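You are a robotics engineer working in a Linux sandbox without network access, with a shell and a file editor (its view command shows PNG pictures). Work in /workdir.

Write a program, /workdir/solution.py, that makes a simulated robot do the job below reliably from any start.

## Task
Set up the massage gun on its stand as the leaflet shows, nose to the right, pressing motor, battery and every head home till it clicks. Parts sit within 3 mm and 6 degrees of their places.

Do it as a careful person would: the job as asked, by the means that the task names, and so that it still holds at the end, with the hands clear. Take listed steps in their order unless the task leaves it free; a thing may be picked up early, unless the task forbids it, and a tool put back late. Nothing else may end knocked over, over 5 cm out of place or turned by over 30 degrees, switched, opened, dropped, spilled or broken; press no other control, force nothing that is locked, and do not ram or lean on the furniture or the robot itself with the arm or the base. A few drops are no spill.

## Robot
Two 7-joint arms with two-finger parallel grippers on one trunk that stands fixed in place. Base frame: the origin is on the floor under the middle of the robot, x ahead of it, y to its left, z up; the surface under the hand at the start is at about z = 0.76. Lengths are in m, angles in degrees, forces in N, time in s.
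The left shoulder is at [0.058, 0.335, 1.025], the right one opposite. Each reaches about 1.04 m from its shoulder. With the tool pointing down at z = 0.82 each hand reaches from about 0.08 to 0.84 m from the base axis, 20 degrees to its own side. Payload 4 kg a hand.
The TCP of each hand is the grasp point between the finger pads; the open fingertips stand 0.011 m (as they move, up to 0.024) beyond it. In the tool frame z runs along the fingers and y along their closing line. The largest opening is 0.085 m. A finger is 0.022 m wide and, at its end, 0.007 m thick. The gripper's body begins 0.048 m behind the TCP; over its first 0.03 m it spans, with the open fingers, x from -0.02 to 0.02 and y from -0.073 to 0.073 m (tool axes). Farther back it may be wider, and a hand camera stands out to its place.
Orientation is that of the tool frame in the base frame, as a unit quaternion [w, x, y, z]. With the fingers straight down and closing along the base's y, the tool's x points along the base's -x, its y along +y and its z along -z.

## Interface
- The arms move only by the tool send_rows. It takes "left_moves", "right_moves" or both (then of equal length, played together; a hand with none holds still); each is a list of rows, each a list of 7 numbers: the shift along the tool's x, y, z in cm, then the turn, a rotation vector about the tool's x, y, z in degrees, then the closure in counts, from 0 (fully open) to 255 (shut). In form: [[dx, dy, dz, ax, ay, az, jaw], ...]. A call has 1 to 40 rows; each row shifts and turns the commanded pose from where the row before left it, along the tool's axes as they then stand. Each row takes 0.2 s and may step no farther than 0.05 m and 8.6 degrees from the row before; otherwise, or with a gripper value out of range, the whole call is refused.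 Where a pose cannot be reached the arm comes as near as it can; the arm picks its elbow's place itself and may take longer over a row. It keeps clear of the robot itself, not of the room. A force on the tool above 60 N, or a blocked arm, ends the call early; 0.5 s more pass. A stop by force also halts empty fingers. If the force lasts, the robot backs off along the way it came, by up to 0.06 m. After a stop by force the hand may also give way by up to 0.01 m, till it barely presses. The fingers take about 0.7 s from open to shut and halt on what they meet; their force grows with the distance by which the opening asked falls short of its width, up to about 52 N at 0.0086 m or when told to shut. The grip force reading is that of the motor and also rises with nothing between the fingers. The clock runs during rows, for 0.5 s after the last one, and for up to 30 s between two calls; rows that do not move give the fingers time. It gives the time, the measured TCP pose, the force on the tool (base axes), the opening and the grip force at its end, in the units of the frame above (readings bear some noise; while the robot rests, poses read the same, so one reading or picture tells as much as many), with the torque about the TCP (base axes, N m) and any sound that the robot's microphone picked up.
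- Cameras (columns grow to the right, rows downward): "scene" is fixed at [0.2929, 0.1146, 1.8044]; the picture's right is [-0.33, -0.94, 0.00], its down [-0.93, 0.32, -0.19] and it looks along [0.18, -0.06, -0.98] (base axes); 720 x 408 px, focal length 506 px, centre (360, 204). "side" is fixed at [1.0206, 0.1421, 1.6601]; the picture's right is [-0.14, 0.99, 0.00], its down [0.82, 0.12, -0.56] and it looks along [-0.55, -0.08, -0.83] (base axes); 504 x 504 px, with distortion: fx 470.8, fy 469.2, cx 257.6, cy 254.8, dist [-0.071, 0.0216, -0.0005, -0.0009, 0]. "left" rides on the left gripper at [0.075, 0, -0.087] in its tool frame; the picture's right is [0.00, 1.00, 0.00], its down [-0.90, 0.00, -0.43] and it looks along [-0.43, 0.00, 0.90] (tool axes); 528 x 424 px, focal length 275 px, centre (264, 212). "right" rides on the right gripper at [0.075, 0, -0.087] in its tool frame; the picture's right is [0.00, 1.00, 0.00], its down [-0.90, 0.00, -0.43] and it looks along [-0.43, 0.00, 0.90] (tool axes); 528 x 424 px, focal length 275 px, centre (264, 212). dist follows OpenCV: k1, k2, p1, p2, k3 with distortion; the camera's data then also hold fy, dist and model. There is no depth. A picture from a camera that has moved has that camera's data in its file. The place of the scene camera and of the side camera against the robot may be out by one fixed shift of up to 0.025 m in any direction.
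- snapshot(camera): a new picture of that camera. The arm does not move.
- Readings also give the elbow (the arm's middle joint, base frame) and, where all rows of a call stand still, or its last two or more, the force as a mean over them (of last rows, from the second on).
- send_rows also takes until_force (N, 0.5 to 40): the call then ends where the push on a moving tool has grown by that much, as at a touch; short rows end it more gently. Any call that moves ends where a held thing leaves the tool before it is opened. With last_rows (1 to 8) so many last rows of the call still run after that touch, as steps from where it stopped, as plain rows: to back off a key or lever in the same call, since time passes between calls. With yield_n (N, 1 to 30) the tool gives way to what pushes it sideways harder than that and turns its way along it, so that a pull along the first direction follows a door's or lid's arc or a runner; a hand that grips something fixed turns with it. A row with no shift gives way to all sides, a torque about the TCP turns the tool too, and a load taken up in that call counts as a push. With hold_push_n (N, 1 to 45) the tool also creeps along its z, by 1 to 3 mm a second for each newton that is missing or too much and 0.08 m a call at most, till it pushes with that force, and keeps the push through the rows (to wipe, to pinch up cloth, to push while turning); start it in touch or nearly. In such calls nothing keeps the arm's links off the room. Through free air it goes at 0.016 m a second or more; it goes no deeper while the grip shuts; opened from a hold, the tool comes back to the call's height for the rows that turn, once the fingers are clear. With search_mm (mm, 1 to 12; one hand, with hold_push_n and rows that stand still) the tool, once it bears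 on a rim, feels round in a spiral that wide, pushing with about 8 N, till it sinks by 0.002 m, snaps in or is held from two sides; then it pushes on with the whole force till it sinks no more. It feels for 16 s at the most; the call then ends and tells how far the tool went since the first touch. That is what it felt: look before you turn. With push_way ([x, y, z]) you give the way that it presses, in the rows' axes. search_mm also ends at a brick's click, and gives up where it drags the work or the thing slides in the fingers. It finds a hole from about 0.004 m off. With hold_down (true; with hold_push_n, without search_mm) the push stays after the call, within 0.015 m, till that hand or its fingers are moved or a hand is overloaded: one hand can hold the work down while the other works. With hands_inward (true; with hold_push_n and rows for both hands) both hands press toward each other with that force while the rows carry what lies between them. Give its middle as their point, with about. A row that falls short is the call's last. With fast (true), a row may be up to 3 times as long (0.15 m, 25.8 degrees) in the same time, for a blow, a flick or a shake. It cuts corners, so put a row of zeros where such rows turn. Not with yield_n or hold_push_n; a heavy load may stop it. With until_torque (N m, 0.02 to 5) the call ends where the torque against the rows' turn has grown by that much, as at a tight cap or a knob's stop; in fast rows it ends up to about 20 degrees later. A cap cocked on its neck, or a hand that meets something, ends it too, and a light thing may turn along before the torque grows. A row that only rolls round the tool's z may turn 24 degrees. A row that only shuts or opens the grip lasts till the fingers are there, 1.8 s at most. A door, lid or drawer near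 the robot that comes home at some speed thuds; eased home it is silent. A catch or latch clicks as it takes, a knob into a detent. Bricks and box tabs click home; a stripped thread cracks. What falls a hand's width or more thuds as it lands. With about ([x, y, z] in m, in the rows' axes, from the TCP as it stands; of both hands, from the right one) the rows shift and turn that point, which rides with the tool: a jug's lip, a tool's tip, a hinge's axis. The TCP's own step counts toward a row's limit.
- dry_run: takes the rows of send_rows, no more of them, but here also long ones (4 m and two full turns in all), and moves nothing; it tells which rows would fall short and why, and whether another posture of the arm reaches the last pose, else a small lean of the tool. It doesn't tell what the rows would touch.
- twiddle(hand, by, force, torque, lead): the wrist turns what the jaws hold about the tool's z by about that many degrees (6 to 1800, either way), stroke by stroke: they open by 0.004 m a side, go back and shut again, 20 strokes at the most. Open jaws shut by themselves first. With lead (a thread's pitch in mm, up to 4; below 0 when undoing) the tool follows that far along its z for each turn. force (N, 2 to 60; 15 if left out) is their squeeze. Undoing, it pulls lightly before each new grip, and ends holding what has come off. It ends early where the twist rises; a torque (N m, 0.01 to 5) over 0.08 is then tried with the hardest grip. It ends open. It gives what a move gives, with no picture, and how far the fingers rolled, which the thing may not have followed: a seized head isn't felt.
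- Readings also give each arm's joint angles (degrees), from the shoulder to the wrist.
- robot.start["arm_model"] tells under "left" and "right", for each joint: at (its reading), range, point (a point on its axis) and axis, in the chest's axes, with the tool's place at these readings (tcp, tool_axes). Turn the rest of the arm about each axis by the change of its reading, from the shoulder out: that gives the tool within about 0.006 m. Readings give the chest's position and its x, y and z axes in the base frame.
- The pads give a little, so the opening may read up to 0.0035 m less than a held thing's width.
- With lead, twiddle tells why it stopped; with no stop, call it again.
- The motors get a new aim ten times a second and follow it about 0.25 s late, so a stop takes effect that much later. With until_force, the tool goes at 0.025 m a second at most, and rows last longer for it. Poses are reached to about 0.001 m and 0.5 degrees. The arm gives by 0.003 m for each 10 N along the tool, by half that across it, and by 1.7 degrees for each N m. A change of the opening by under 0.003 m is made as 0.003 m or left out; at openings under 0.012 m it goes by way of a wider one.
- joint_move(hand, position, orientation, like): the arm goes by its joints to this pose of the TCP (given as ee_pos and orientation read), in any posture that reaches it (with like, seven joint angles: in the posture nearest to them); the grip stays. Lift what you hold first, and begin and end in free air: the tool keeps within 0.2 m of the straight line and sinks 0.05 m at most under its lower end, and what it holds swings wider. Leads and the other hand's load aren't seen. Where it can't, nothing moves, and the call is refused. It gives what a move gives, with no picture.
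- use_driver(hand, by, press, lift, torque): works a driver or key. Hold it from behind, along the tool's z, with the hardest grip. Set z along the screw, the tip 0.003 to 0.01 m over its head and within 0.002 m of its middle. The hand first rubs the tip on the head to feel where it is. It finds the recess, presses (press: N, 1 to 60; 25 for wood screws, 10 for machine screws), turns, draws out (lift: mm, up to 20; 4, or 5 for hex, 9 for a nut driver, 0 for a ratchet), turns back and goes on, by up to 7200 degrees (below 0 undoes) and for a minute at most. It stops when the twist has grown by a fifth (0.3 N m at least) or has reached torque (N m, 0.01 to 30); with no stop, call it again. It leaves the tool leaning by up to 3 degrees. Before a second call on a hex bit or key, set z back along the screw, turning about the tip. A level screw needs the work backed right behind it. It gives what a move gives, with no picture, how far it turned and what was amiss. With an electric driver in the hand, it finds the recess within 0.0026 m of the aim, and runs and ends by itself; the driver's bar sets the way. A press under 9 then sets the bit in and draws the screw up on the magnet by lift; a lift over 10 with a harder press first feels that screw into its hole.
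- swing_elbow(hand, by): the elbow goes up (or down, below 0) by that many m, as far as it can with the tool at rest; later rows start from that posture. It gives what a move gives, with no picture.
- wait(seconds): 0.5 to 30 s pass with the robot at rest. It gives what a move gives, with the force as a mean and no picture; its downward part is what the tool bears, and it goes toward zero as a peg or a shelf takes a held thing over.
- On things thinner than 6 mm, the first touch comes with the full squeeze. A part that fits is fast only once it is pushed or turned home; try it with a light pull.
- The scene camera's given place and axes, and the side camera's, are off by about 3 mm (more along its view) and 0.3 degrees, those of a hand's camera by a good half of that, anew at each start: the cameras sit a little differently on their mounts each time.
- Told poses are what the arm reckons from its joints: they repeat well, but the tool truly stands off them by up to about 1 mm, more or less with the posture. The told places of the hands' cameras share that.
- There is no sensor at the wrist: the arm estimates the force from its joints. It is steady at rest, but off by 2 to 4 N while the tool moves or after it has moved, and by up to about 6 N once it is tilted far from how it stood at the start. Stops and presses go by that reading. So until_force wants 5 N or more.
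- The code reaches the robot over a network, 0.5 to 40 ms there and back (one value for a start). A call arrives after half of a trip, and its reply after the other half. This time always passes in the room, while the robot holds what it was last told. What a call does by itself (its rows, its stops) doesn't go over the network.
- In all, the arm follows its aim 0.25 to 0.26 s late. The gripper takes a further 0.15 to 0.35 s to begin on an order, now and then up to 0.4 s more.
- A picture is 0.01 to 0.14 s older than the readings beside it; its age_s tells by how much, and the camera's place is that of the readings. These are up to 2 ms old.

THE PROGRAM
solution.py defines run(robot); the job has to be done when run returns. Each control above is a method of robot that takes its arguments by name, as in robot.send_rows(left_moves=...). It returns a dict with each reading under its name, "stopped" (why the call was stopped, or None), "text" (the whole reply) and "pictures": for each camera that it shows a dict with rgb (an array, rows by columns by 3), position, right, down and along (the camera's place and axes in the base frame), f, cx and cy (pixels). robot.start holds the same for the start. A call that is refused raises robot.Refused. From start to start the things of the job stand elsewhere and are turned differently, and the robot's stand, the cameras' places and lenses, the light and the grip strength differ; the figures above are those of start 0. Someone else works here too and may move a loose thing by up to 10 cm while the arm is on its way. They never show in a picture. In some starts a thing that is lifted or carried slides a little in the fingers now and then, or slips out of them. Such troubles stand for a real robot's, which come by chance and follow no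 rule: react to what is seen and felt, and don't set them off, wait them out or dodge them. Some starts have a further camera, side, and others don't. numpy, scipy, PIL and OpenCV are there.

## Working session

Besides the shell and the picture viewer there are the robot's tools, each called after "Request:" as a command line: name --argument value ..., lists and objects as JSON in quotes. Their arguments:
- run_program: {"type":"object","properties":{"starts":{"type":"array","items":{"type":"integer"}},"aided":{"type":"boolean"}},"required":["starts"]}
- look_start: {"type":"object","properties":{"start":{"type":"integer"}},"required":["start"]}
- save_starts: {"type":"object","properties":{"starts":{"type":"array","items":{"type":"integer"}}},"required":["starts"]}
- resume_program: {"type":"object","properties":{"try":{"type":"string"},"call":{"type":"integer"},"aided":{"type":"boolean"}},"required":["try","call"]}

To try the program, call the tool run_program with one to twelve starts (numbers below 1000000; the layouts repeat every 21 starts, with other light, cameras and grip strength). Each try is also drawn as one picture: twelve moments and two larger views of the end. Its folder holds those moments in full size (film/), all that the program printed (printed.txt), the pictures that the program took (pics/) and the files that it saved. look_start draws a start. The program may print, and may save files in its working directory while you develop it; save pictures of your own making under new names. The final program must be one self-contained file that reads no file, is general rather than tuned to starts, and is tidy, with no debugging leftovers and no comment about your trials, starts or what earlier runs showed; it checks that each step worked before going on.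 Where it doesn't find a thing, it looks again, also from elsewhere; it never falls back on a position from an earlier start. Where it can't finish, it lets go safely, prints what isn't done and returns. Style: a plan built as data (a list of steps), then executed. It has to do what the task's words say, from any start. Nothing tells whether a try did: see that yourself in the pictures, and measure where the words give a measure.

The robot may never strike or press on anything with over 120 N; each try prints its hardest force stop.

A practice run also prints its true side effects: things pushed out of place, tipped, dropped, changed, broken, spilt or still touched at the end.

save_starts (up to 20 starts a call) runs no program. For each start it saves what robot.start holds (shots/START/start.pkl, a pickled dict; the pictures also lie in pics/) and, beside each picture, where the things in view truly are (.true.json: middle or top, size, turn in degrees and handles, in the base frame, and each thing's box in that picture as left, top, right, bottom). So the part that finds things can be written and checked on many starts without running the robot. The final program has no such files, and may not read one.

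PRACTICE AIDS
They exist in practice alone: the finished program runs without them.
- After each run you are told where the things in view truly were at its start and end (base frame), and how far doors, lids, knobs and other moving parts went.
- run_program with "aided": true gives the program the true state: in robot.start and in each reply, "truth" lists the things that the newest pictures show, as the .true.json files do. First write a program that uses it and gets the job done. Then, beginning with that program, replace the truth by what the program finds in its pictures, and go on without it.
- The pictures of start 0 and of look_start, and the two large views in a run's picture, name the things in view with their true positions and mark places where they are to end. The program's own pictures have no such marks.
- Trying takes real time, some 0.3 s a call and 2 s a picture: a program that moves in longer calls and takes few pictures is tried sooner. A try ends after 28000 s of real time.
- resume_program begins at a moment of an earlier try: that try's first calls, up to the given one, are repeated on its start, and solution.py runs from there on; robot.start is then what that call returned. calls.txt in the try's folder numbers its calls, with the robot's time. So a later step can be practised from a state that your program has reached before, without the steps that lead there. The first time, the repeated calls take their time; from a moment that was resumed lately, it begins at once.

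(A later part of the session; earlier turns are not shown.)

View /workdir/runs/048_start604222/film.png

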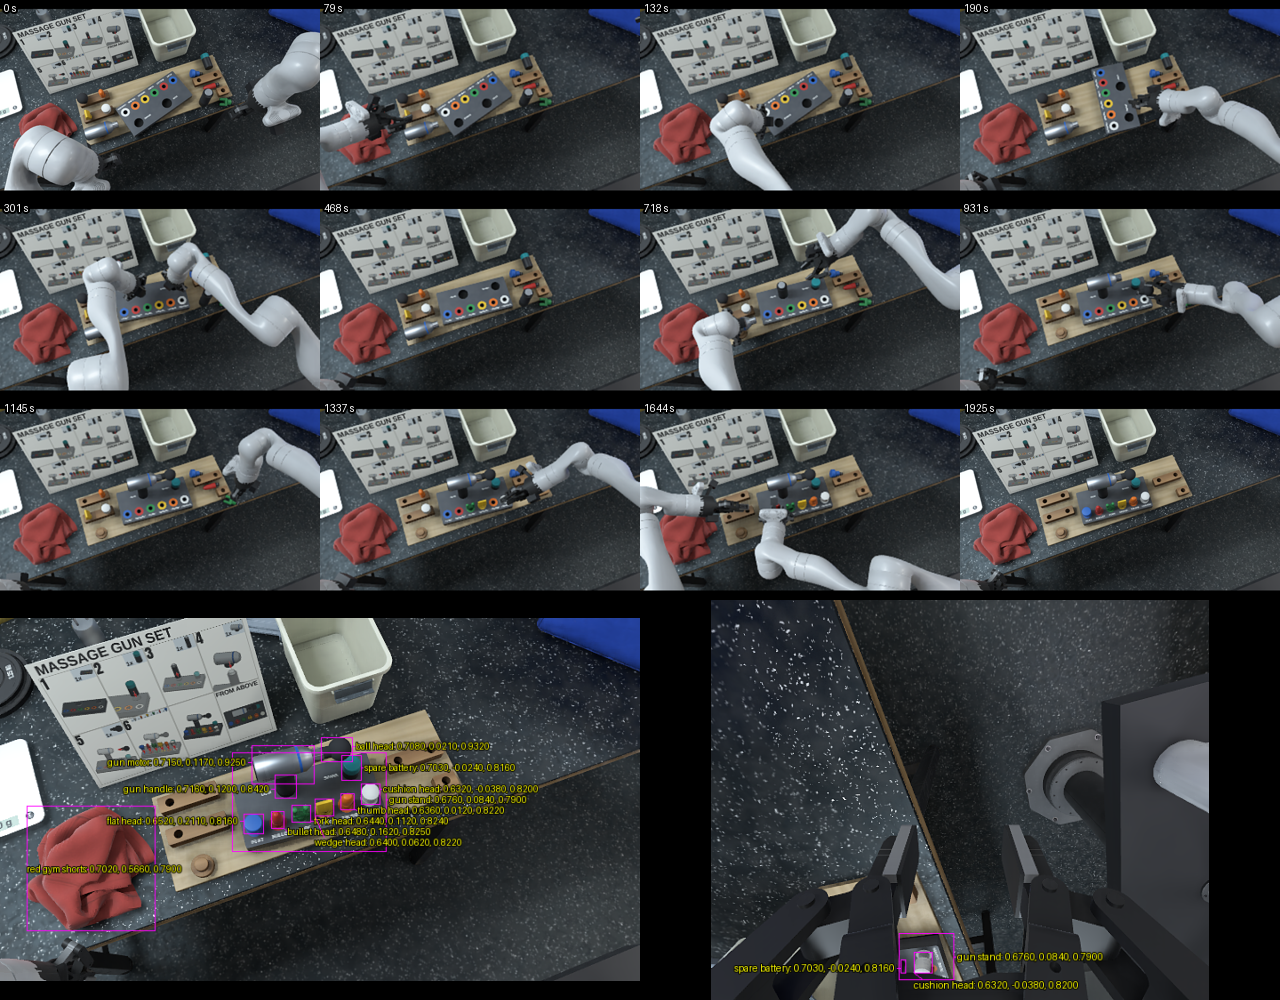

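Request:
run_program --starts '[422521,487669,982572,485830,151533,349340,395233,385715,912891,41011]'

```text
start 422521: the program ran to its end; ended at 1450 s after 991 calls; force stops 0; side effects: none; picture: runs/049_start422521/film.png
truly, at the start (base frame, m): gun stand middle [0.608, -0.027, 0.79], turned -89.0 degrees; gun handle middle [0.709, -0.334, 0.836], turned 80.0 degrees; gun motor middle [0.549, 0.23, 0.819], turned -89.0 degrees; spare battery middle [0.776, -0.328, 0.786], turned -32.0 degrees; flat head middle [0.6, -0.225, 0.788], turned -117.0 degrees; bullet head middle [0.64, -0.317, 0.817], turned 1.0 degrees; fork head middle [0.519, -0.254, 0.782], turned -80.0 degrees; wedge head middle [0.626, 0.263, 0.814], turned 1.0 degrees; thumb head middle [0.703, 0.185, 0.814], turned 1.0 degrees; cushion head middle [0.628, 0.183, 0.812], turned 1.0 degrees; ball head middle [0.701, 0.265, 0.818], turned 1.0 degrees; grey latch tongue middle [0.773, -0.174, 0.904], turned to 0.0 degrees (shut 0.0, open 20.0); drying board middle [0.633, -0.027, 0.779], turned -89.0 degrees; A-marked box front latch middle [0.783, -0.174, 0.911], turned to 165.0 degrees (shut 0.0, open 165.0)
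truly, at the end (base frame, m): gun stand middle [0.609, -0.027, 0.79], turned -89.0 degrees; gun handle middle [0.644, 0.013, 0.842], turned 129.0 degrees; gun motor middle [0.644, 0.01, 0.925], turned -89.0 degrees; spare battery middle [0.647, -0.131, 0.816], turned -103.0 degrees; flat head middle [0.572, 0.097, 0.816], turned -160.0 degrees; bullet head middle [0.573, 0.047, 0.825], turned 48.0 degrees; fork head middle [0.574, -0.003, 0.824], turned 92.0 degrees; wedge head middle [0.575, -0.053, 0.822], turned -88.0 degrees; thumb head middle [0.577, -0.103, 0.822], turned 90.0 degrees; cushion head middle [0.578, -0.153, 0.82], turned 2.0 degrees; ball head middle [0.646, -0.087, 0.932], turned 178.0 degrees; red gym shorts middle [0.652, 0.466, 0.79], its own corners (two of the hem, then the upper outer ends) [[0.608, 0.353, 0.785], [0.581, 0.468, 0.761], [0.728, 0.502, 0.762], [0.628, 0.332, 0.767]], the middle of its top edge [0.775, 0.431, 0.776], 19% lying open
truly, parts that move: grey latch tongue turns from 0 (shut) to 20 (open) degrees: 0 at the start, 0 to 0 on the way, 0 at the end; A-marked box front latch turns from 0 (shut) to 165 (open) degrees: 165 at the start, 165 to 165 on the way, 165 at the end; kitchen scale tare button slides from 0 (shut) to 2 (open) mm: -0 at the start, -0 to -0 on the way, -0 at the end; grey latch tongue turns from 0 (shut) to 20 (open) degrees: 0 at the start, 0 to 0 on the way, 0 at the end; grey latch tongue turns from 0 (shut) to 20 (open) degrees: 0 at the start, 0 to 0 on the way, 0 at the end; collar grip turns from 0 (shut) to 40 (open) degrees: -0 at the start, -0 to -0 on the way, -0 at the end

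start 487669: the program ran to its end; ended at 1229 s after 864 calls; force stops 0; side effects: none; picture: runs/049_start487669/film.png
truly, at the start (base frame, m): gun stand middle [0.57, -0.065, 0.79], turned -90.0 degrees; gun handle middle [0.517, -0.275, 0.836], turned -90.0 degrees; gun motor middle [0.517, 0.194, 0.819], turned -90.0 degrees; spare battery middle [0.755, -0.388, 0.779], turned -23.0 degrees; flat head middle [0.595, -0.275, 0.808], turned 0.0 degrees; bullet head middle [0.595, -0.355, 0.817], turned 0.0 degrees; fork head middle [0.473, -0.398, 0.777], turned -167.0 degrees; wedge head middle [0.595, 0.225, 0.814], turned 0.0 degrees; thumb head middle [0.67, 0.145, 0.814], turned 0.0 degrees; cushion head middle [0.595, 0.145, 0.812], turned 0.0 degrees; ball head middle [0.67, 0.225, 0.818], turned 0.0 degrees; drying board middle [0.595, -0.065, 0.779], turned -90.0 degrees; massage gun leaflet middle [0.823, 0.129, 0.893], turned -90.0 degrees; red gym shorts middle [0.602, 0.416, 0.79], its own corners (two of the hem, then the upper outer ends) [[0.558, 0.303, 0.785], [0.531, 0.418, 0.761], [0.678, 0.452, 0.762], [0.578, 0.282, 0.767]], the middle of its top edge [0.725, 0.381, 0.776], 19% lying open; grey latch tongue middle [0.723, -0.224, 0.904], turned to 0.0 degrees (shut 0.0, open 20.0); A-marked box front latch middle [0.733, -0.224, 0.911], turned to 165.0 degrees (shut 0.0, open 165.0)
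truly, at the end (base frame, m): gun stand middle [0.571, -0.065, 0.79], turned -90.0 degrees; gun handle middle [0.607, -0.026, 0.842], turned -59.0 degrees; gun motor middle [0.607, -0.029, 0.925], turned -89.0 degrees; spare battery middle [0.607, -0.17, 0.817], turned 29.0 degrees; flat head middle [0.537, 0.06, 0.816], turned 31.0 degrees; bullet head middle [0.537, 0.01, 0.825], turned 76.0 degrees; fork head middle [0.537, -0.04, 0.824], turned 87.0 degrees; wedge head middle [0.537, -0.09, 0.822], turned -91.0 degrees; thumb head middle [0.537, -0.14, 0.822], turned 91.0 degrees; cushion head middle [0.537, -0.19, 0.82], turned 2.0 degrees; ball head middle [0.608, -0.126, 0.932], turned -180.0 degrees; red gym shorts middle [0.602, 0.416, 0.79], its own corners (two of the hem, then the upper outer ends) [[0.558, 0.303, 0.785], [0.531, 0.418, 0.761], [0.678, 0.452, 0.762], [0.578, 0.282, 0.767]], the middle of its top edge [0.725, 0.381, 0.776], 19% lying open
truly, parts that move: grey latch tongue turns from 0 (shut) to 20 (open) degrees: 0 at the start, 0 to 0 on the way, 0 at the end; A-marked box front latch turns from 0 (shut) to 165 (open) degrees: 165 at the start, 165 to 165 on the way, 165 at the end; kitchen scale tare button slides from 0 (shut) to 2 (open) mm: -0 at the start, -0 to -0 on the way, -0 at the end; collar grip turns from 0 (shut) to 40 (open) degrees: -0 at the start, -0 to -0 on the way, -0 at the end; collar grip turns from 0 (shut) to 40 (open) degrees: -0 at the start, -0 to -0 on the way, -0 at the end; collar grip turns from 0 (shut) to 40 (open) degrees: -0 at the start, -0 to -0 on the way, -0 at the end; collar grip turns from 0 (shut) to 40 (open) degrees: -0 at the start, -0 to -0 on the way, -0 at the end

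start 982572: the program ran to its end; ended at 1347 s after 953 calls; force stops 0; side effects: none; picture: runs/049_start982572/film.png
truly, at the start (base frame, m): gun stand middle [0.618, -0.117, 0.79], turned -90.0 degrees; gun handle middle [0.544, -0.325, 0.836], turned 0.0 degrees; gun motor middle [0.564, 0.142, 0.819], turned -90.0 degrees; spare battery middle [0.717, -0.379, 0.793], turned 135.0 degrees; flat head middle [0.593, -0.355, 0.788], turned -143.0 degrees; bullet head middle [0.696, -0.526, 0.772], turned -84.0 degrees; fork head middle [0.522, -0.445, 0.777], turned 29.0 degrees; wedge head middle [0.641, 0.173, 0.814], turned 0.0 degrees; thumb head middle [0.717, 0.094, 0.814], turned 0.0 degrees; cushion head middle [0.642, 0.093, 0.812], turned 0.0 degrees; ball head middle [0.716, 0.174, 0.818], turned 0.0 degrees; red gym shorts middle [0.652, 0.366, 0.79], its own corners (two of the hem, then the upper outer ends) [[0.608, 0.254, 0.785], [0.581, 0.368, 0.761], [0.728, 0.402, 0.762], [0.628, 0.232, 0.767]], the middle of its top edge [0.775, 0.332, 0.776], 19% lying open; drying board middle [0.643, -0.117, 0.779], turned -90.0 degrees; massage gun leaflet middle [0.884, 0.099, 0.893], turned -89.0 degrees
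truly, at the end (base frame, m): gun stand middle [0.619, -0.117, 0.79], turned -90.0 degrees; gun handle middle [0.655, -0.076, 0.842], turned 18.0 degrees; gun motor middle [0.655, -0.079, 0.925], turned -89.0 degrees; spare battery middle [0.656, -0.221, 0.817], turned -159.0 degrees; flat head middle [0.585, 0.008, 0.816], turned -176.0 degrees; bullet head middle [0.585, -0.042, 0.825], turned -159.0 degrees; fork head middle [0.585, -0.092, 0.824], turned 90.0 degrees; wedge head middle [0.585, -0.142, 0.822], turned -91.0 degrees; thumb head middle [0.586, -0.192, 0.822], turned 91.0 degrees; cushion head middle [0.586, -0.242, 0.82], turned 2.0 degrees; ball head middle [0.656, -0.176, 0.932], turned 180.0 degrees; red gym shorts middle [0.652, 0.366, 0.79], its own corners (two of the hem, then the upper outer ends) [[0.608, 0.254, 0.785], [0.581, 0.368, 0.761], [0.728, 0.402, 0.762], [0.628, 0.232, 0.767]], the middle of its top edge [0.775, 0.332, 0.776], 19% lying open
truly, parts that move: kitchen scale tare button slides from 0 (shut) to 2 (open) mm: -0 at the start, -0 to -0 on the way, -0 at the end; grey latch tongue turns from 0 (shut) to 20 (open) degrees: 0 at the start, 0 to 0 on the way, 0 at the end; A-marked box front latch turns from 0 (shut) to 165 (open) degrees: 165 at the start, 165 to 165 on the way, 165 at the end; collar grip turns from 0 (shut) to 40 (open) degrees: -0 at the start, -0 to -0 on the way, -0 at the end

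start 485830: the program ran to its end; ended at 1351 s after 953 calls; force stops 0; side effects: none; picture: runs/049_start485830/film.png
truly, at the start (base frame, m): gun stand middle [0.617, -0.02, 0.79], turned -90.0 degrees; gun handle middle [0.56, -0.24, 0.836], turned 95.0 degrees; gun motor middle [0.564, 0.239, 0.819], turned -90.0 degrees; spare battery middle [0.841, -0.365, 0.779], turned 156.0 degrees; flat head middle [0.642, -0.23, 0.808], turned 0.0 degrees; bullet head middle [0.642, -0.31, 0.817], turned 0.0 degrees; fork head middle [0.519, -0.334, 0.777], turned -174.0 degrees; wedge head middle [0.642, 0.27, 0.814], turned 0.0 degrees; thumb head middle [0.717, 0.19, 0.814], turned 0.0 degrees; cushion head middle [0.642, 0.19, 0.812], turned 0.0 degrees; ball head middle [0.717, 0.27, 0.818], turned 0.0 degrees; grey latch tongue middle [0.773, -0.174, 0.904], turned to 0.0 degrees (shut 0.0, open 20.0); A-marked box front latch middle [0.783, -0.174, 0.911], turned to 165.0 degrees (shut 0.0, open 165.0); drying board middle [0.642, -0.02, 0.779], turned -90.0 degrees; A-marked box middle [0.923, -0.174, 0.848], turned 0.0 degrees
truly, at the end (base frame, m): gun stand middle [0.618, -0.02, 0.79], turned -90.0 degrees; gun handle middle [0.654, 0.02, 0.842], turned 142.0 degrees; gun motor middle [0.654, 0.017, 0.925], turned -90.0 degrees; spare battery middle [0.654, -0.125, 0.816], turned 85.0 degrees; flat head middle [0.584, 0.106, 0.816], turned 33.0 degrees; bullet head middle [0.584, 0.055, 0.825], turned 63.0 degrees; fork head middle [0.584, 0.005, 0.824], turned 90.0 degrees; wedge head middle [0.584, -0.045, 0.823], turned -90.0 degrees; thumb head middle [0.584, -0.095, 0.822], turned 91.0 degrees; cushion head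 middle [0.584, -0.145, 0.82], turned -17.0 degrees; ball head middle [0.655, -0.08, 0.932], turned 180.0 degrees; red gym shorts middle [0.652, 0.466, 0.79], its own corners (two of the hem, then the upper outer ends) [[0.608, 0.353, 0.785], [0.581, 0.468, 0.761], [0.728, 0.502, 0.762], [0.628, 0.332, 0.767]], the middle of its top edge [0.775, 0.431, 0.776], 19% lying open
truly, parts that move: grey latch tongue turns from 0 (shut) to 20 (open) degrees: 0 at the start, 0 to 0 on the way, 0 at the end; A-marked box front latch turns from 0 (shut) to 165 (open) degrees: 165 at the start, 165 to 165 on the way, 165 at the end; kitchen scale tare button slides from 0 (shut) to 2 (open) mm: -0 at the start, -0 to -0 on the way, -0 at the end; grey latch tongue turns from 0 (shut) to 20 (open) degrees: 0 at the start, 0 to 0 on the way, 0 at the end; grey latch tongue turns from 0 (shut) to 20 (open) degrees: 0 at the start, 0 to 0 on the way, 0 at the end; collar grip turns from 0 (shut) to 40 (open) degrees: -0 at the start, -0 to -0 on the way, -0 at the end; collar grip turns from 0 (shut) to 40 (open) degrees: -0 at the start, -0 to -0 on the way, -0 at the end; collar grip turns from 0 (shut) to 40 (open) degrees: -0 at the start, -0 to -0 on the way, -0 at the end

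start 151533: the program ran to its end; ended at 1229 s after 873 calls; force stops 0; side effects: none; picture: runs/049_start151533/film.png
truly, at the start (base frame, m): gun stand middle [0.615, -0.091, 0.79], turned -92.0 degrees; gun handle middle [0.555, -0.299, 0.836], turned -92.0 degrees; gun motor middle [0.571, 0.169, 0.819], turned -92.0 degrees; spare battery middle [0.711, -0.369, 0.793], turned -152.0 degrees; flat head middle [0.678, -0.294, 0.788], turned 45.0 degrees; bullet head middle [0.54, -0.506, 0.772], turned -129.0 degrees; fork head middle [0.55, -0.379, 0.815], turned -2.0 degrees; wedge head middle [0.65, 0.198, 0.814], turned -2.0 degrees; thumb head middle [0.722, 0.115, 0.814], turned -2.0 degrees; cushion head middle [0.647, 0.118, 0.812], turned -2.0 degrees; ball head middle [0.725, 0.195, 0.818], turned -2.0 degrees; grey latch tongue middle [0.773, -0.224, 0.904], turned to 0.0 degrees (shut 0.0, open 20.0); A-marked box front latch middle [0.783, -0.224, 0.911], turned to 165.0 degrees (shut 0.0, open 165.0); drying board middle [0.64, -0.092, 0.779], turned -92.0 degrees
truly, at the end (base frame, m): gun stand middle [0.616, -0.091, 0.79], turned -92.0 degrees; gun handle middle [0.653, -0.052, 0.842], turned -74.0 degrees; gun motor middle [0.653, -0.055, 0.925], turned -92.0 degrees; spare battery middle [0.648, -0.198, 0.816], turned -87.0 degrees; flat head middle [0.586, 0.035, 0.816], turned 116.0 degrees; bullet head middle [0.584, -0.015, 0.825], turned 20.0 degrees; fork head middle [0.582, -0.065, 0.824], turned 88.0 degrees; wedge head middle [0.581, -0.115, 0.822], turned -91.0 degrees; thumb head middle [0.579, -0.165, 0.822], turned 87.0 degrees; cushion head middle [0.577, -0.215, 0.82], turned 1.0 degrees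; ball head middle [0.65, -0.152, 0.932], turned 178.0 degrees; red gym shorts middle [0.652, 0.416, 0.79], its own corners (two of the hem, then the upper outer ends) [[0.608, 0.303, 0.785], [0.581, 0.418, 0.761], [0.728, 0.452, 0.762], [0.628, 0.282, 0.767]], the middle of its top edge [0.775, 0.381, 0.776], 19% lying open
truly, parts that move: grey latch tongue turns from 0 (shut) to 20 (open) degrees: 0 at the start, 0 to 0 on the way, 0 at the end; A-marked box front latch turns from 0 (shut) to 165 (open) degrees: 165 at the start, 165 to 165 on the way, 165 at the end; kitchen scale tare button slides from 0 (shut) to 2 (open) mm: -0 at the start, -0 to -0 on the way, -0 at the end

start 349340: the program ran to its end; ended at 1441 s after 1010 calls; force stops 0; side effects: none; picture: runs/049_start349340/film.png
truly, at the start (base frame, m): gun stand middle [0.62, -0.015, 0.79], turned -90.0 degrees; gun handle middle [0.545, -0.211, 0.836], turned 38.0 degrees; gun motor middle [0.567, 0.244, 0.819], turned -90.0 degrees; spare battery middle [0.737, -0.273, 0.793], turned 88.0 degrees; flat head middle [0.686, -0.206, 0.789], turned 100.0 degrees; bullet head middle [0.645, -0.305, 0.817], turned 0.0 degrees; fork head middle [0.521, -0.286, 0.778], turned -21.0 degrees; wedge head middle [0.645, 0.275, 0.814], turned 0.0 degrees; thumb head middle [0.72, 0.195, 0.814], turned 0.0 degrees; cushion head middle [0.645, 0.195, 0.812], turned 0.0 degrees; ball head middle [0.72, 0.275, 0.818], turned 0.0 degrees; grey latch tongue middle [0.773, -0.174, 0.904], turned to 0.0 degrees (shut 0.0, open 20.0); A-marked box front latch middle [0.783, -0.174, 0.911], turned to 165.0 degrees (shut 0.0, open 165.0); drying board middle [0.645, -0.015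, 0.779], turned -90.0 degrees
truly, at the end (base frame, m): gun stand middle [0.621, -0.015, 0.79], turned -90.0 degrees; gun handle middle [0.657, 0.025, 0.842], turned 64.0 degrees; gun motor middle [0.657, 0.022, 0.925], turned -90.0 degrees; spare battery middle [0.657, -0.12, 0.816], turned -95.0 degrees; flat head middle [0.587, 0.11, 0.816], turned 144.0 degrees; bullet head middle [0.587, 0.06, 0.825], turned 58.0 degrees; fork head middle [0.587, 0.01, 0.824], turned 90.0 degrees; wedge head middle [0.587, -0.04, 0.822], turned -90.0 degrees; thumb head middle [0.587, -0.09, 0.822], turned 88.0 degrees; cushion head middle [0.587, -0.14, 0.82], turned -10.0 degrees; ball head middle [0.658, -0.075, 0.932], turned 18.0 degrees; red gym shorts middle [0.652, 0.466, 0.79], its own corners (two of the hem, then the upper outer ends) [[0.608, 0.353, 0.785], [0.581, 0.468, 0.761], [0.728, 0.502, 0.762], [0.628, 0.332, 0.767]], the middle of its top edge [0.775, 0.431, 0.776], 19% lying open
truly, parts that move: grey latch tongue turns from 0 (shut) to 20 (open) degrees: 0 at the start, 0 to 0 on the way, 0 at the end; A-marked box front latch turns from 0 (shut) to 165 (open) degrees: 165 at the start, 165 to 165 on the way, 165 at the end; kitchen scale tare button slides from 0 (shut) to 2 (open) mm: -0 at the start, -0 to -0 on the way, -0 at the end; collar grip turns from 0 (shut) to 40 (open) degrees: -0 at the start, -0 to -0 on the way, -0 at the end

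start 395233: the program ran to its end; ended at 1323 s after 926 calls; force stops 0; side effects: none; picture: runs/049_start395233/film.png
truly, at the start (base frame, m): gun stand middle [0.571, -0.114, 0.79], turned -90.0 degrees; gun handle middle [0.503, -0.304, 0.836], turned -17.0 degrees; gun motor middle [0.519, 0.146, 0.819], turned -90.0 degrees; spare battery middle [0.667, -0.364, 0.81], turned -90.0 degrees; flat head middle [0.596, -0.324, 0.808], turned 0.0 degrees; bullet head middle [0.579, -0.539, 0.772], turned 46.0 degrees; fork head middle [0.463, -0.366, 0.774], turned -81.0 degrees; wedge head middle [0.598, 0.176, 0.814], turned 0.0 degrees; thumb head middle [0.672, 0.096, 0.814], turned 0.0 degrees; cushion head middle [0.597, 0.096, 0.812], turned 0.0 degrees; ball head middle [0.673, 0.176, 0.818], turned 0.0 degrees; red gym shorts middle [0.602, 0.366, 0.79], its own corners (two of the hem, then the upper outer ends) [[0.558, 0.254, 0.785], [0.531, 0.368, 0.761], [0.678, 0.402, 0.762], [0.578, 0.232, 0.767]], the middle of its top edge [0.725, 0.332, 0.776], 19% lying open; grey latch tongue middle [0.723, -0.273, 0.904], turned to 0.0 degrees (shut 0.0, open 20.0); A-marked box front latch middle [0.733, -0.273, 0.911], turned to 165.0 degrees (shut 0.0, open 165.0); drying board middle [0.596, -0.114, 0.779], turned -90.0 degrees; massage gun leaflet middle [0.836, 0.138, 0.893], turned -93.0 degrees
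truly, at the end (base frame, m): gun stand middle [0.572, -0.114, 0.79], turned -90.0 degrees; gun handle middle [0.609, -0.074, 0.842], turned 0.0 degrees; gun motor middle [0.609, -0.077, 0.925], turned -90.0 degrees; spare battery middle [0.608, -0.219, 0.816], turned -78.0 degrees; flat head middle [0.539, 0.012, 0.816], turned 61.0 degrees; bullet head middle [0.539, -0.038, 0.825], turned -100.0 degrees; fork head middle [0.538, -0.088, 0.824], turned 89.0 degrees; wedge head middle [0.538, -0.138, 0.823], turned -90.0 degrees; thumb head middle [0.538, -0.188, 0.822], turned 91.0 degrees; cushion head middle [0.538, -0.239, 0.82], turned -3.0 degrees; ball head middle [0.609, -0.175, 0.932], turned 180.0 degrees; red gym shorts middle [0.602, 0.366, 0.79], its own corners (two of the hem, then the upper outer ends) [[0.558, 0.254, 0.785], [0.531, 0.368, 0.761], [0.678, 0.402, 0.762], [0.578, 0.232, 0.767]], the middle of its top edge [0.725, 0.332, 0.776], 19% lying open; grey latch tongue middle [0.723, -0.273, 0.904], turned to 0.0 degrees (shut 0.0, open 20.0); A-marked box front latch middle [0.733, -0.273, 0.911], turned to 165.0 degrees (shut 0.0, open 165.0)
truly, parts that move: grey latch tongue turns from 0 (shut) to 20 (open) degrees: 0 at the start, 0 to 0 on the way, 0 at the end; A-marked box front latch turns from 0 (shut) to 165 (open) degrees: 165 at the start, 165 to 165 on the way, 165 at the end; kitchen scale tare button slides from 0 (shut) to 2 (open) mm: -0 at the start, -0 to -0 on the way, -0 at the end

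start 385715: the program ran to its end; ended at 1495 s after 1052 calls; force stops 0; side effects: none; picture: runs/049_start385715/film.png
truly, at the start (base frame, m): gun stand middle [0.666, 0.035, 0.79], turned -88.0 degrees; gun handle middle [0.595, -0.164, 0.836], turned -159.0 degrees; gun motor middle [0.606, 0.292, 0.819], turned -88.0 degrees; spare battery middle [0.918, -0.296, 0.779], turned 175.0 degrees; flat head middle [0.752, -0.156, 0.789], turned -15.0 degrees; bullet head middle [0.614, -0.389, 0.772], turned 79.0 degrees; fork head middle [0.619, -0.257, 0.815], turned 2.0 degrees; wedge head middle [0.683, 0.325, 0.814], turned 2.0 degrees; thumb head middle [0.76, 0.247, 0.814], turned 2.0 degrees; cushion head middle [0.685, 0.245, 0.812], turned 2.0 degrees; ball head middle [0.758, 0.327, 0.818], turned 2.0 degrees; grey latch tongue middle [0.823, -0.124, 0.904], turned to 0.0 degrees (shut 0.0, open 20.0); drying board middle [0.691, 0.035, 0.779], turned -88.0 degrees; A-marked box front latch middle [0.833, -0.124, 0.911], turned to 165.0 degrees (shut 0.0, open 165.0); red gym shorts middle [0.702, 0.516, 0.79], its own corners (two of the hem, then the upper outer ends) [[0.658, 0.403, 0.785], [0.631, 0.518, 0.761], [0.778, 0.552, 0.762], [0.678, 0.382, 0.767]], the middle of its top edge [0.825, 0.481, 0.776], 19% lying open
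truly, at the end (base frame, m): gun stand middle [0.667, 0.035, 0.79], turned -88.0 degrees; gun handle middle [0.702, 0.075, 0.842], turned -135.0 degrees; gun motor middle [0.702, 0.072, 0.925], turned -89.0 degrees; spare battery middle [0.706, -0.069, 0.817], turned 117.0 degrees; flat head middle [0.63, 0.159, 0.816], turned -5.0 degrees; bullet head middle [0.631, 0.109, 0.825], turned -20.0 degrees; fork head middle [0.633, 0.059, 0.824], turned 92.0 degrees; wedge head middle [0.634, 0.009, 0.822], turned -88.0 degrees; thumb head middle [0.635, -0.041, 0.822], turned 91.0 degrees; cushion head middle [0.637, -0.091, 0.82], turned -32.0 degrees; ball head middle [0.705, -0.025, 0.932], turned 1.0 degrees; red gym shorts middle [0.702, 0.516, 0.79], its own corners (two of the hem, then the upper outer ends) [[0.658, 0.403, 0.785], [0.631, 0.518, 0.761], [0.778, 0.552, 0.762], [0.678, 0.382, 0.767]], the middle of its top edge [0.825, 0.481, 0.776], 19% lying open
truly, parts that move: grey latch tongue turns from 0 (shut) to 20 (open) degrees: 0 at the start, 0 to 0 on the way, 0 at the end; A-marked box front latch turns from 0 (shut) to 165 (open) degrees: 165 at the start, 165 to 165 on the way, 165 at the end; kitchen scale tare button slides from 0 (shut) to 2 (open) mm: -0 at the start, -0 to -0 on the way, -0 at the end; collar grip turns from 0 (shut) to 40 (open) degrees: -0 at the start, -0 to -0 on the way, -0 at the end; collar grip turns from 0 (shut) to 40 (open) degrees: -0 at the start, -0 to -0 on the way, -0 at the end; collar grip turns from 0 (shut) to 40 (open) degrees: -0 at the start, -0 to -0 on the way, -0 at the end; collar grip turns from 0 (shut) to 40 (open) degrees: -0 at the start, -0 to -0 on the way, -0 at the end; collar grip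 turns from 0 (shut) to 40 (open) degrees: -0 at the start, -0 to -0 on the way, -0 at the end

start 912891: the program ran to its end; ended at 1441 s after 979 calls; force stops 0; side effects: none; picture: runs/049_start912891/film.png
truly, at the start (base frame, m): gun stand middle [0.551, 0.041, 0.79], turned -91.0 degrees; gun handle middle [0.496, -0.168, 0.836], turned -91.0 degrees; gun motor middle [0.502, 0.301, 0.819], turned -91.0 degrees; spare battery middle [0.652, -0.241, 0.793], turned 103.0 degrees; flat head middle [0.61, -0.186, 0.789], turned -60.0 degrees; bullet head middle [0.573, -0.249, 0.817], turned -1.0 degrees; fork head middle [0.529, -0.255, 0.785], turned -1.0 degrees; wedge head middle [0.58, 0.331, 0.814], turned -1.0 degrees; thumb head middle [0.654, 0.25, 0.814], turned -1.0 degrees; cushion head middle [0.579, 0.251, 0.812], turned -1.0 degrees; ball head middle [0.655, 0.33, 0.818], turned -1.0 degrees; grey latch tongue middle [0.723, -0.123, 0.904], turned to 0.0 degrees (shut 0.0, open 20.0); A-marked box front latch middle [0.733, -0.123, 0.911], turned to 165.0 degrees (shut 0.0, open 165.0); drying board middle [0.576, 0.041, 0.779], turned -91.0 degrees
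truly, at the end (base frame, m): gun stand middle [0.552, 0.041, 0.79], turned -91.0 degrees; gun handle middle [0.589, 0.081, 0.842], turned -63.0 degrees; gun motor middle [0.589, 0.078, 0.925], turned -91.0 degrees; spare battery middle [0.587, -0.064, 0.816], turned -59.0 degrees; flat head middle [0.52, 0.167, 0.816], turned -136.0 degrees; bullet head middle [0.519, 0.117, 0.825], turned 5.0 degrees; fork head middle [0.518, 0.067, 0.824], turned 90.0 degrees; wedge head middle [0.518, 0.017, 0.823], turned -91.0 degrees; thumb head middle [0.517, -0.033, 0.822], turned 87.0 degrees; cushion head middle [0.516, -0.083, 0.82], turned -32.0 degrees; ball head middle [0.588, -0.019, 0.932], turned 179.0 degrees; red gym shorts middle [0.602, 0.516, 0.79], its own corners (two of the hem, then the upper outer ends) [[0.558, 0.404, 0.785], [0.531, 0.518, 0.761], [0.678, 0.552, 0.762], [0.578, 0.382, 0.767]], the middle of its top edge [0.725, 0.482, 0.776], 19% lying open
truly, parts that move: grey latch tongue turns from 0 (shut) to 20 (open) degrees: 0 at the start, 0 to 0 on the way, 0 at the end; A-marked box front latch turns from 0 (shut) to 165 (open) degrees: 165 at the start, 165 to 165 on the way, 165 at the end; kitchen scale tare button slides from 0 (shut) to 2 (open) mm: -0 at the start, -0 to -0 on the way, -0 at the end

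start 41011: the program ran to its end; ended at 1442 s after 978 calls; force stops 0; side effects: none; picture: runs/049_start41011/film.png
truly, at the start (base frame, m): gun stand middle [0.666, -0.028, 0.79], turned -91.0 degrees; gun handle middle [0.61, -0.257, 0.836], turned -16.0 degrees; gun motor middle [0.617, 0.232, 0.819], turned -91.0 degrees; spare battery middle [0.747, -0.269, 0.793], turned -161.0 degrees; flat head middle [0.687, -0.238, 0.808], turned -1.0 degrees; bullet head middle [0.723, -0.329, 0.786], turned -100.0 degrees; fork head middle [0.557, -0.328, 0.771], turned 177.0 degrees; wedge head middle [0.695, 0.261, 0.814], turned -1.0 degrees; thumb head middle [0.769, 0.18, 0.814], turned -1.0 degrees; cushion head middle [0.694, 0.181, 0.812], turned -1.0 degrees; ball head middle [0.77, 0.26, 0.818], turned -1.0 degrees; grey latch tongue middle [0.823, -0.174, 0.904], turned to 0.0 degrees (shut 0.0, open 20.0); A-marked box front latch middle [0.833, -0.174, 0.911], turned to 165.0 degrees (shut 0.0, open 165.0); drying board middle [0.691, -0.028, 0.779], turned -91.0 degrees
truly, at the end (base frame, m): gun stand middle [0.666, -0.028, 0.79], turned -91.0 degrees; gun handle middle [0.703, 0.012, 0.842], turned 39.0 degrees; gun motor middle [0.703, 0.009, 0.925], turned -90.0 degrees; spare battery middle [0.701, -0.134, 0.816], turned -92.0 degrees; flat head middle [0.635, 0.098, 0.816], turned 15.0 degrees; bullet head middle [0.634, 0.047, 0.825], turned 158.0 degrees; fork head middle [0.633, -0.002, 0.824], turned 89.0 degrees; wedge head middle [0.632, -0.052, 0.822], turned -91.0 degrees; thumb head middle [0.631, -0.102, 0.822], turned 87.0 degrees; cushion head middle [0.63, -0.152, 0.82], turned 5.0 degrees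; ball head middle [0.703, -0.088, 0.932], turned 179.0 degrees; red gym shorts middle [0.702, 0.466, 0.79], its own corners (two of the hem, then the upper outer ends) [[0.658, 0.353, 0.785], [0.631, 0.468, 0.761], [0.778, 0.502, 0.762], [0.678, 0.332, 0.767]], the middle of its top edge [0.825, 0.431, 0.776], 19% lying open
truly, parts that move: grey latch tongue turns from 0 (shut) to 20 (open) degrees: 0 at the start, 0 to 0 on the way, 0 at the end; A-marked box front latch turns from 0 (shut) to 165 (open) degrees: 165 at the start, 165 to 165 on the way, 165 at the end; kitchen scale tare button slides from 0 (shut) to 2 (open) mm: -0 at the start, -0 to -0 on the way, -0 at the end; collar grip turns from 0 (shut) to 40 (open) degrees: -0 at the start, -0 to -0 on the way, -0 at the end
```

View /workdir/runs/049_start349340/film.png

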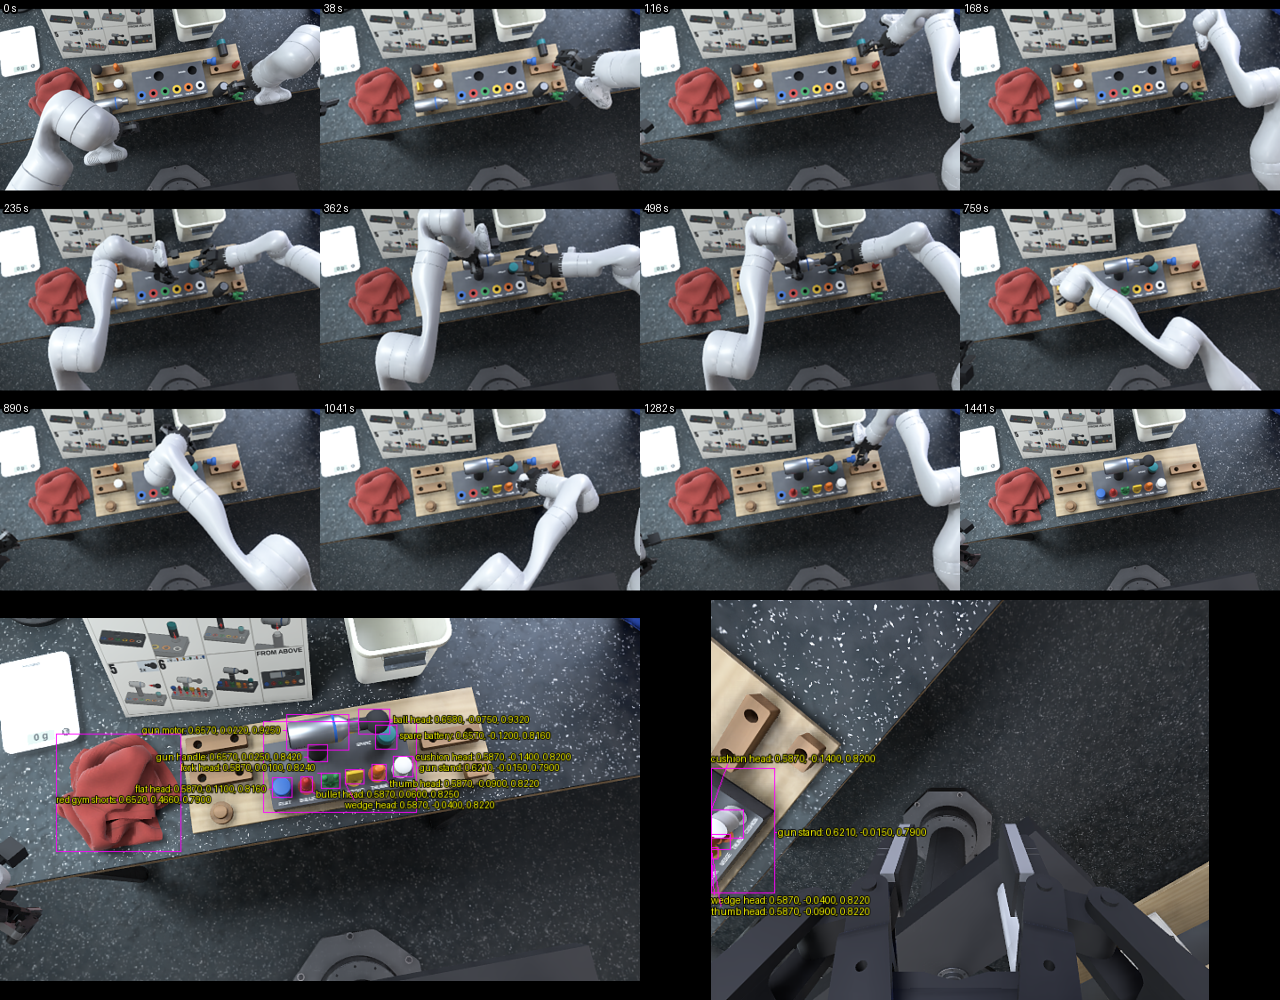

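```bash
cd /workdir; cmp solution.py keep/clean_048.py && cmp solution.py runs/049_start41011/solution.py && echo "solution.py is the file that was tried"; grep -l "Not done" runs/04[89]_*/printed.txt | wc -l; grep -c -E 'truth|pickle|open\(' solution.py
```

```text
solution.py is the file that was tried
0
0
```

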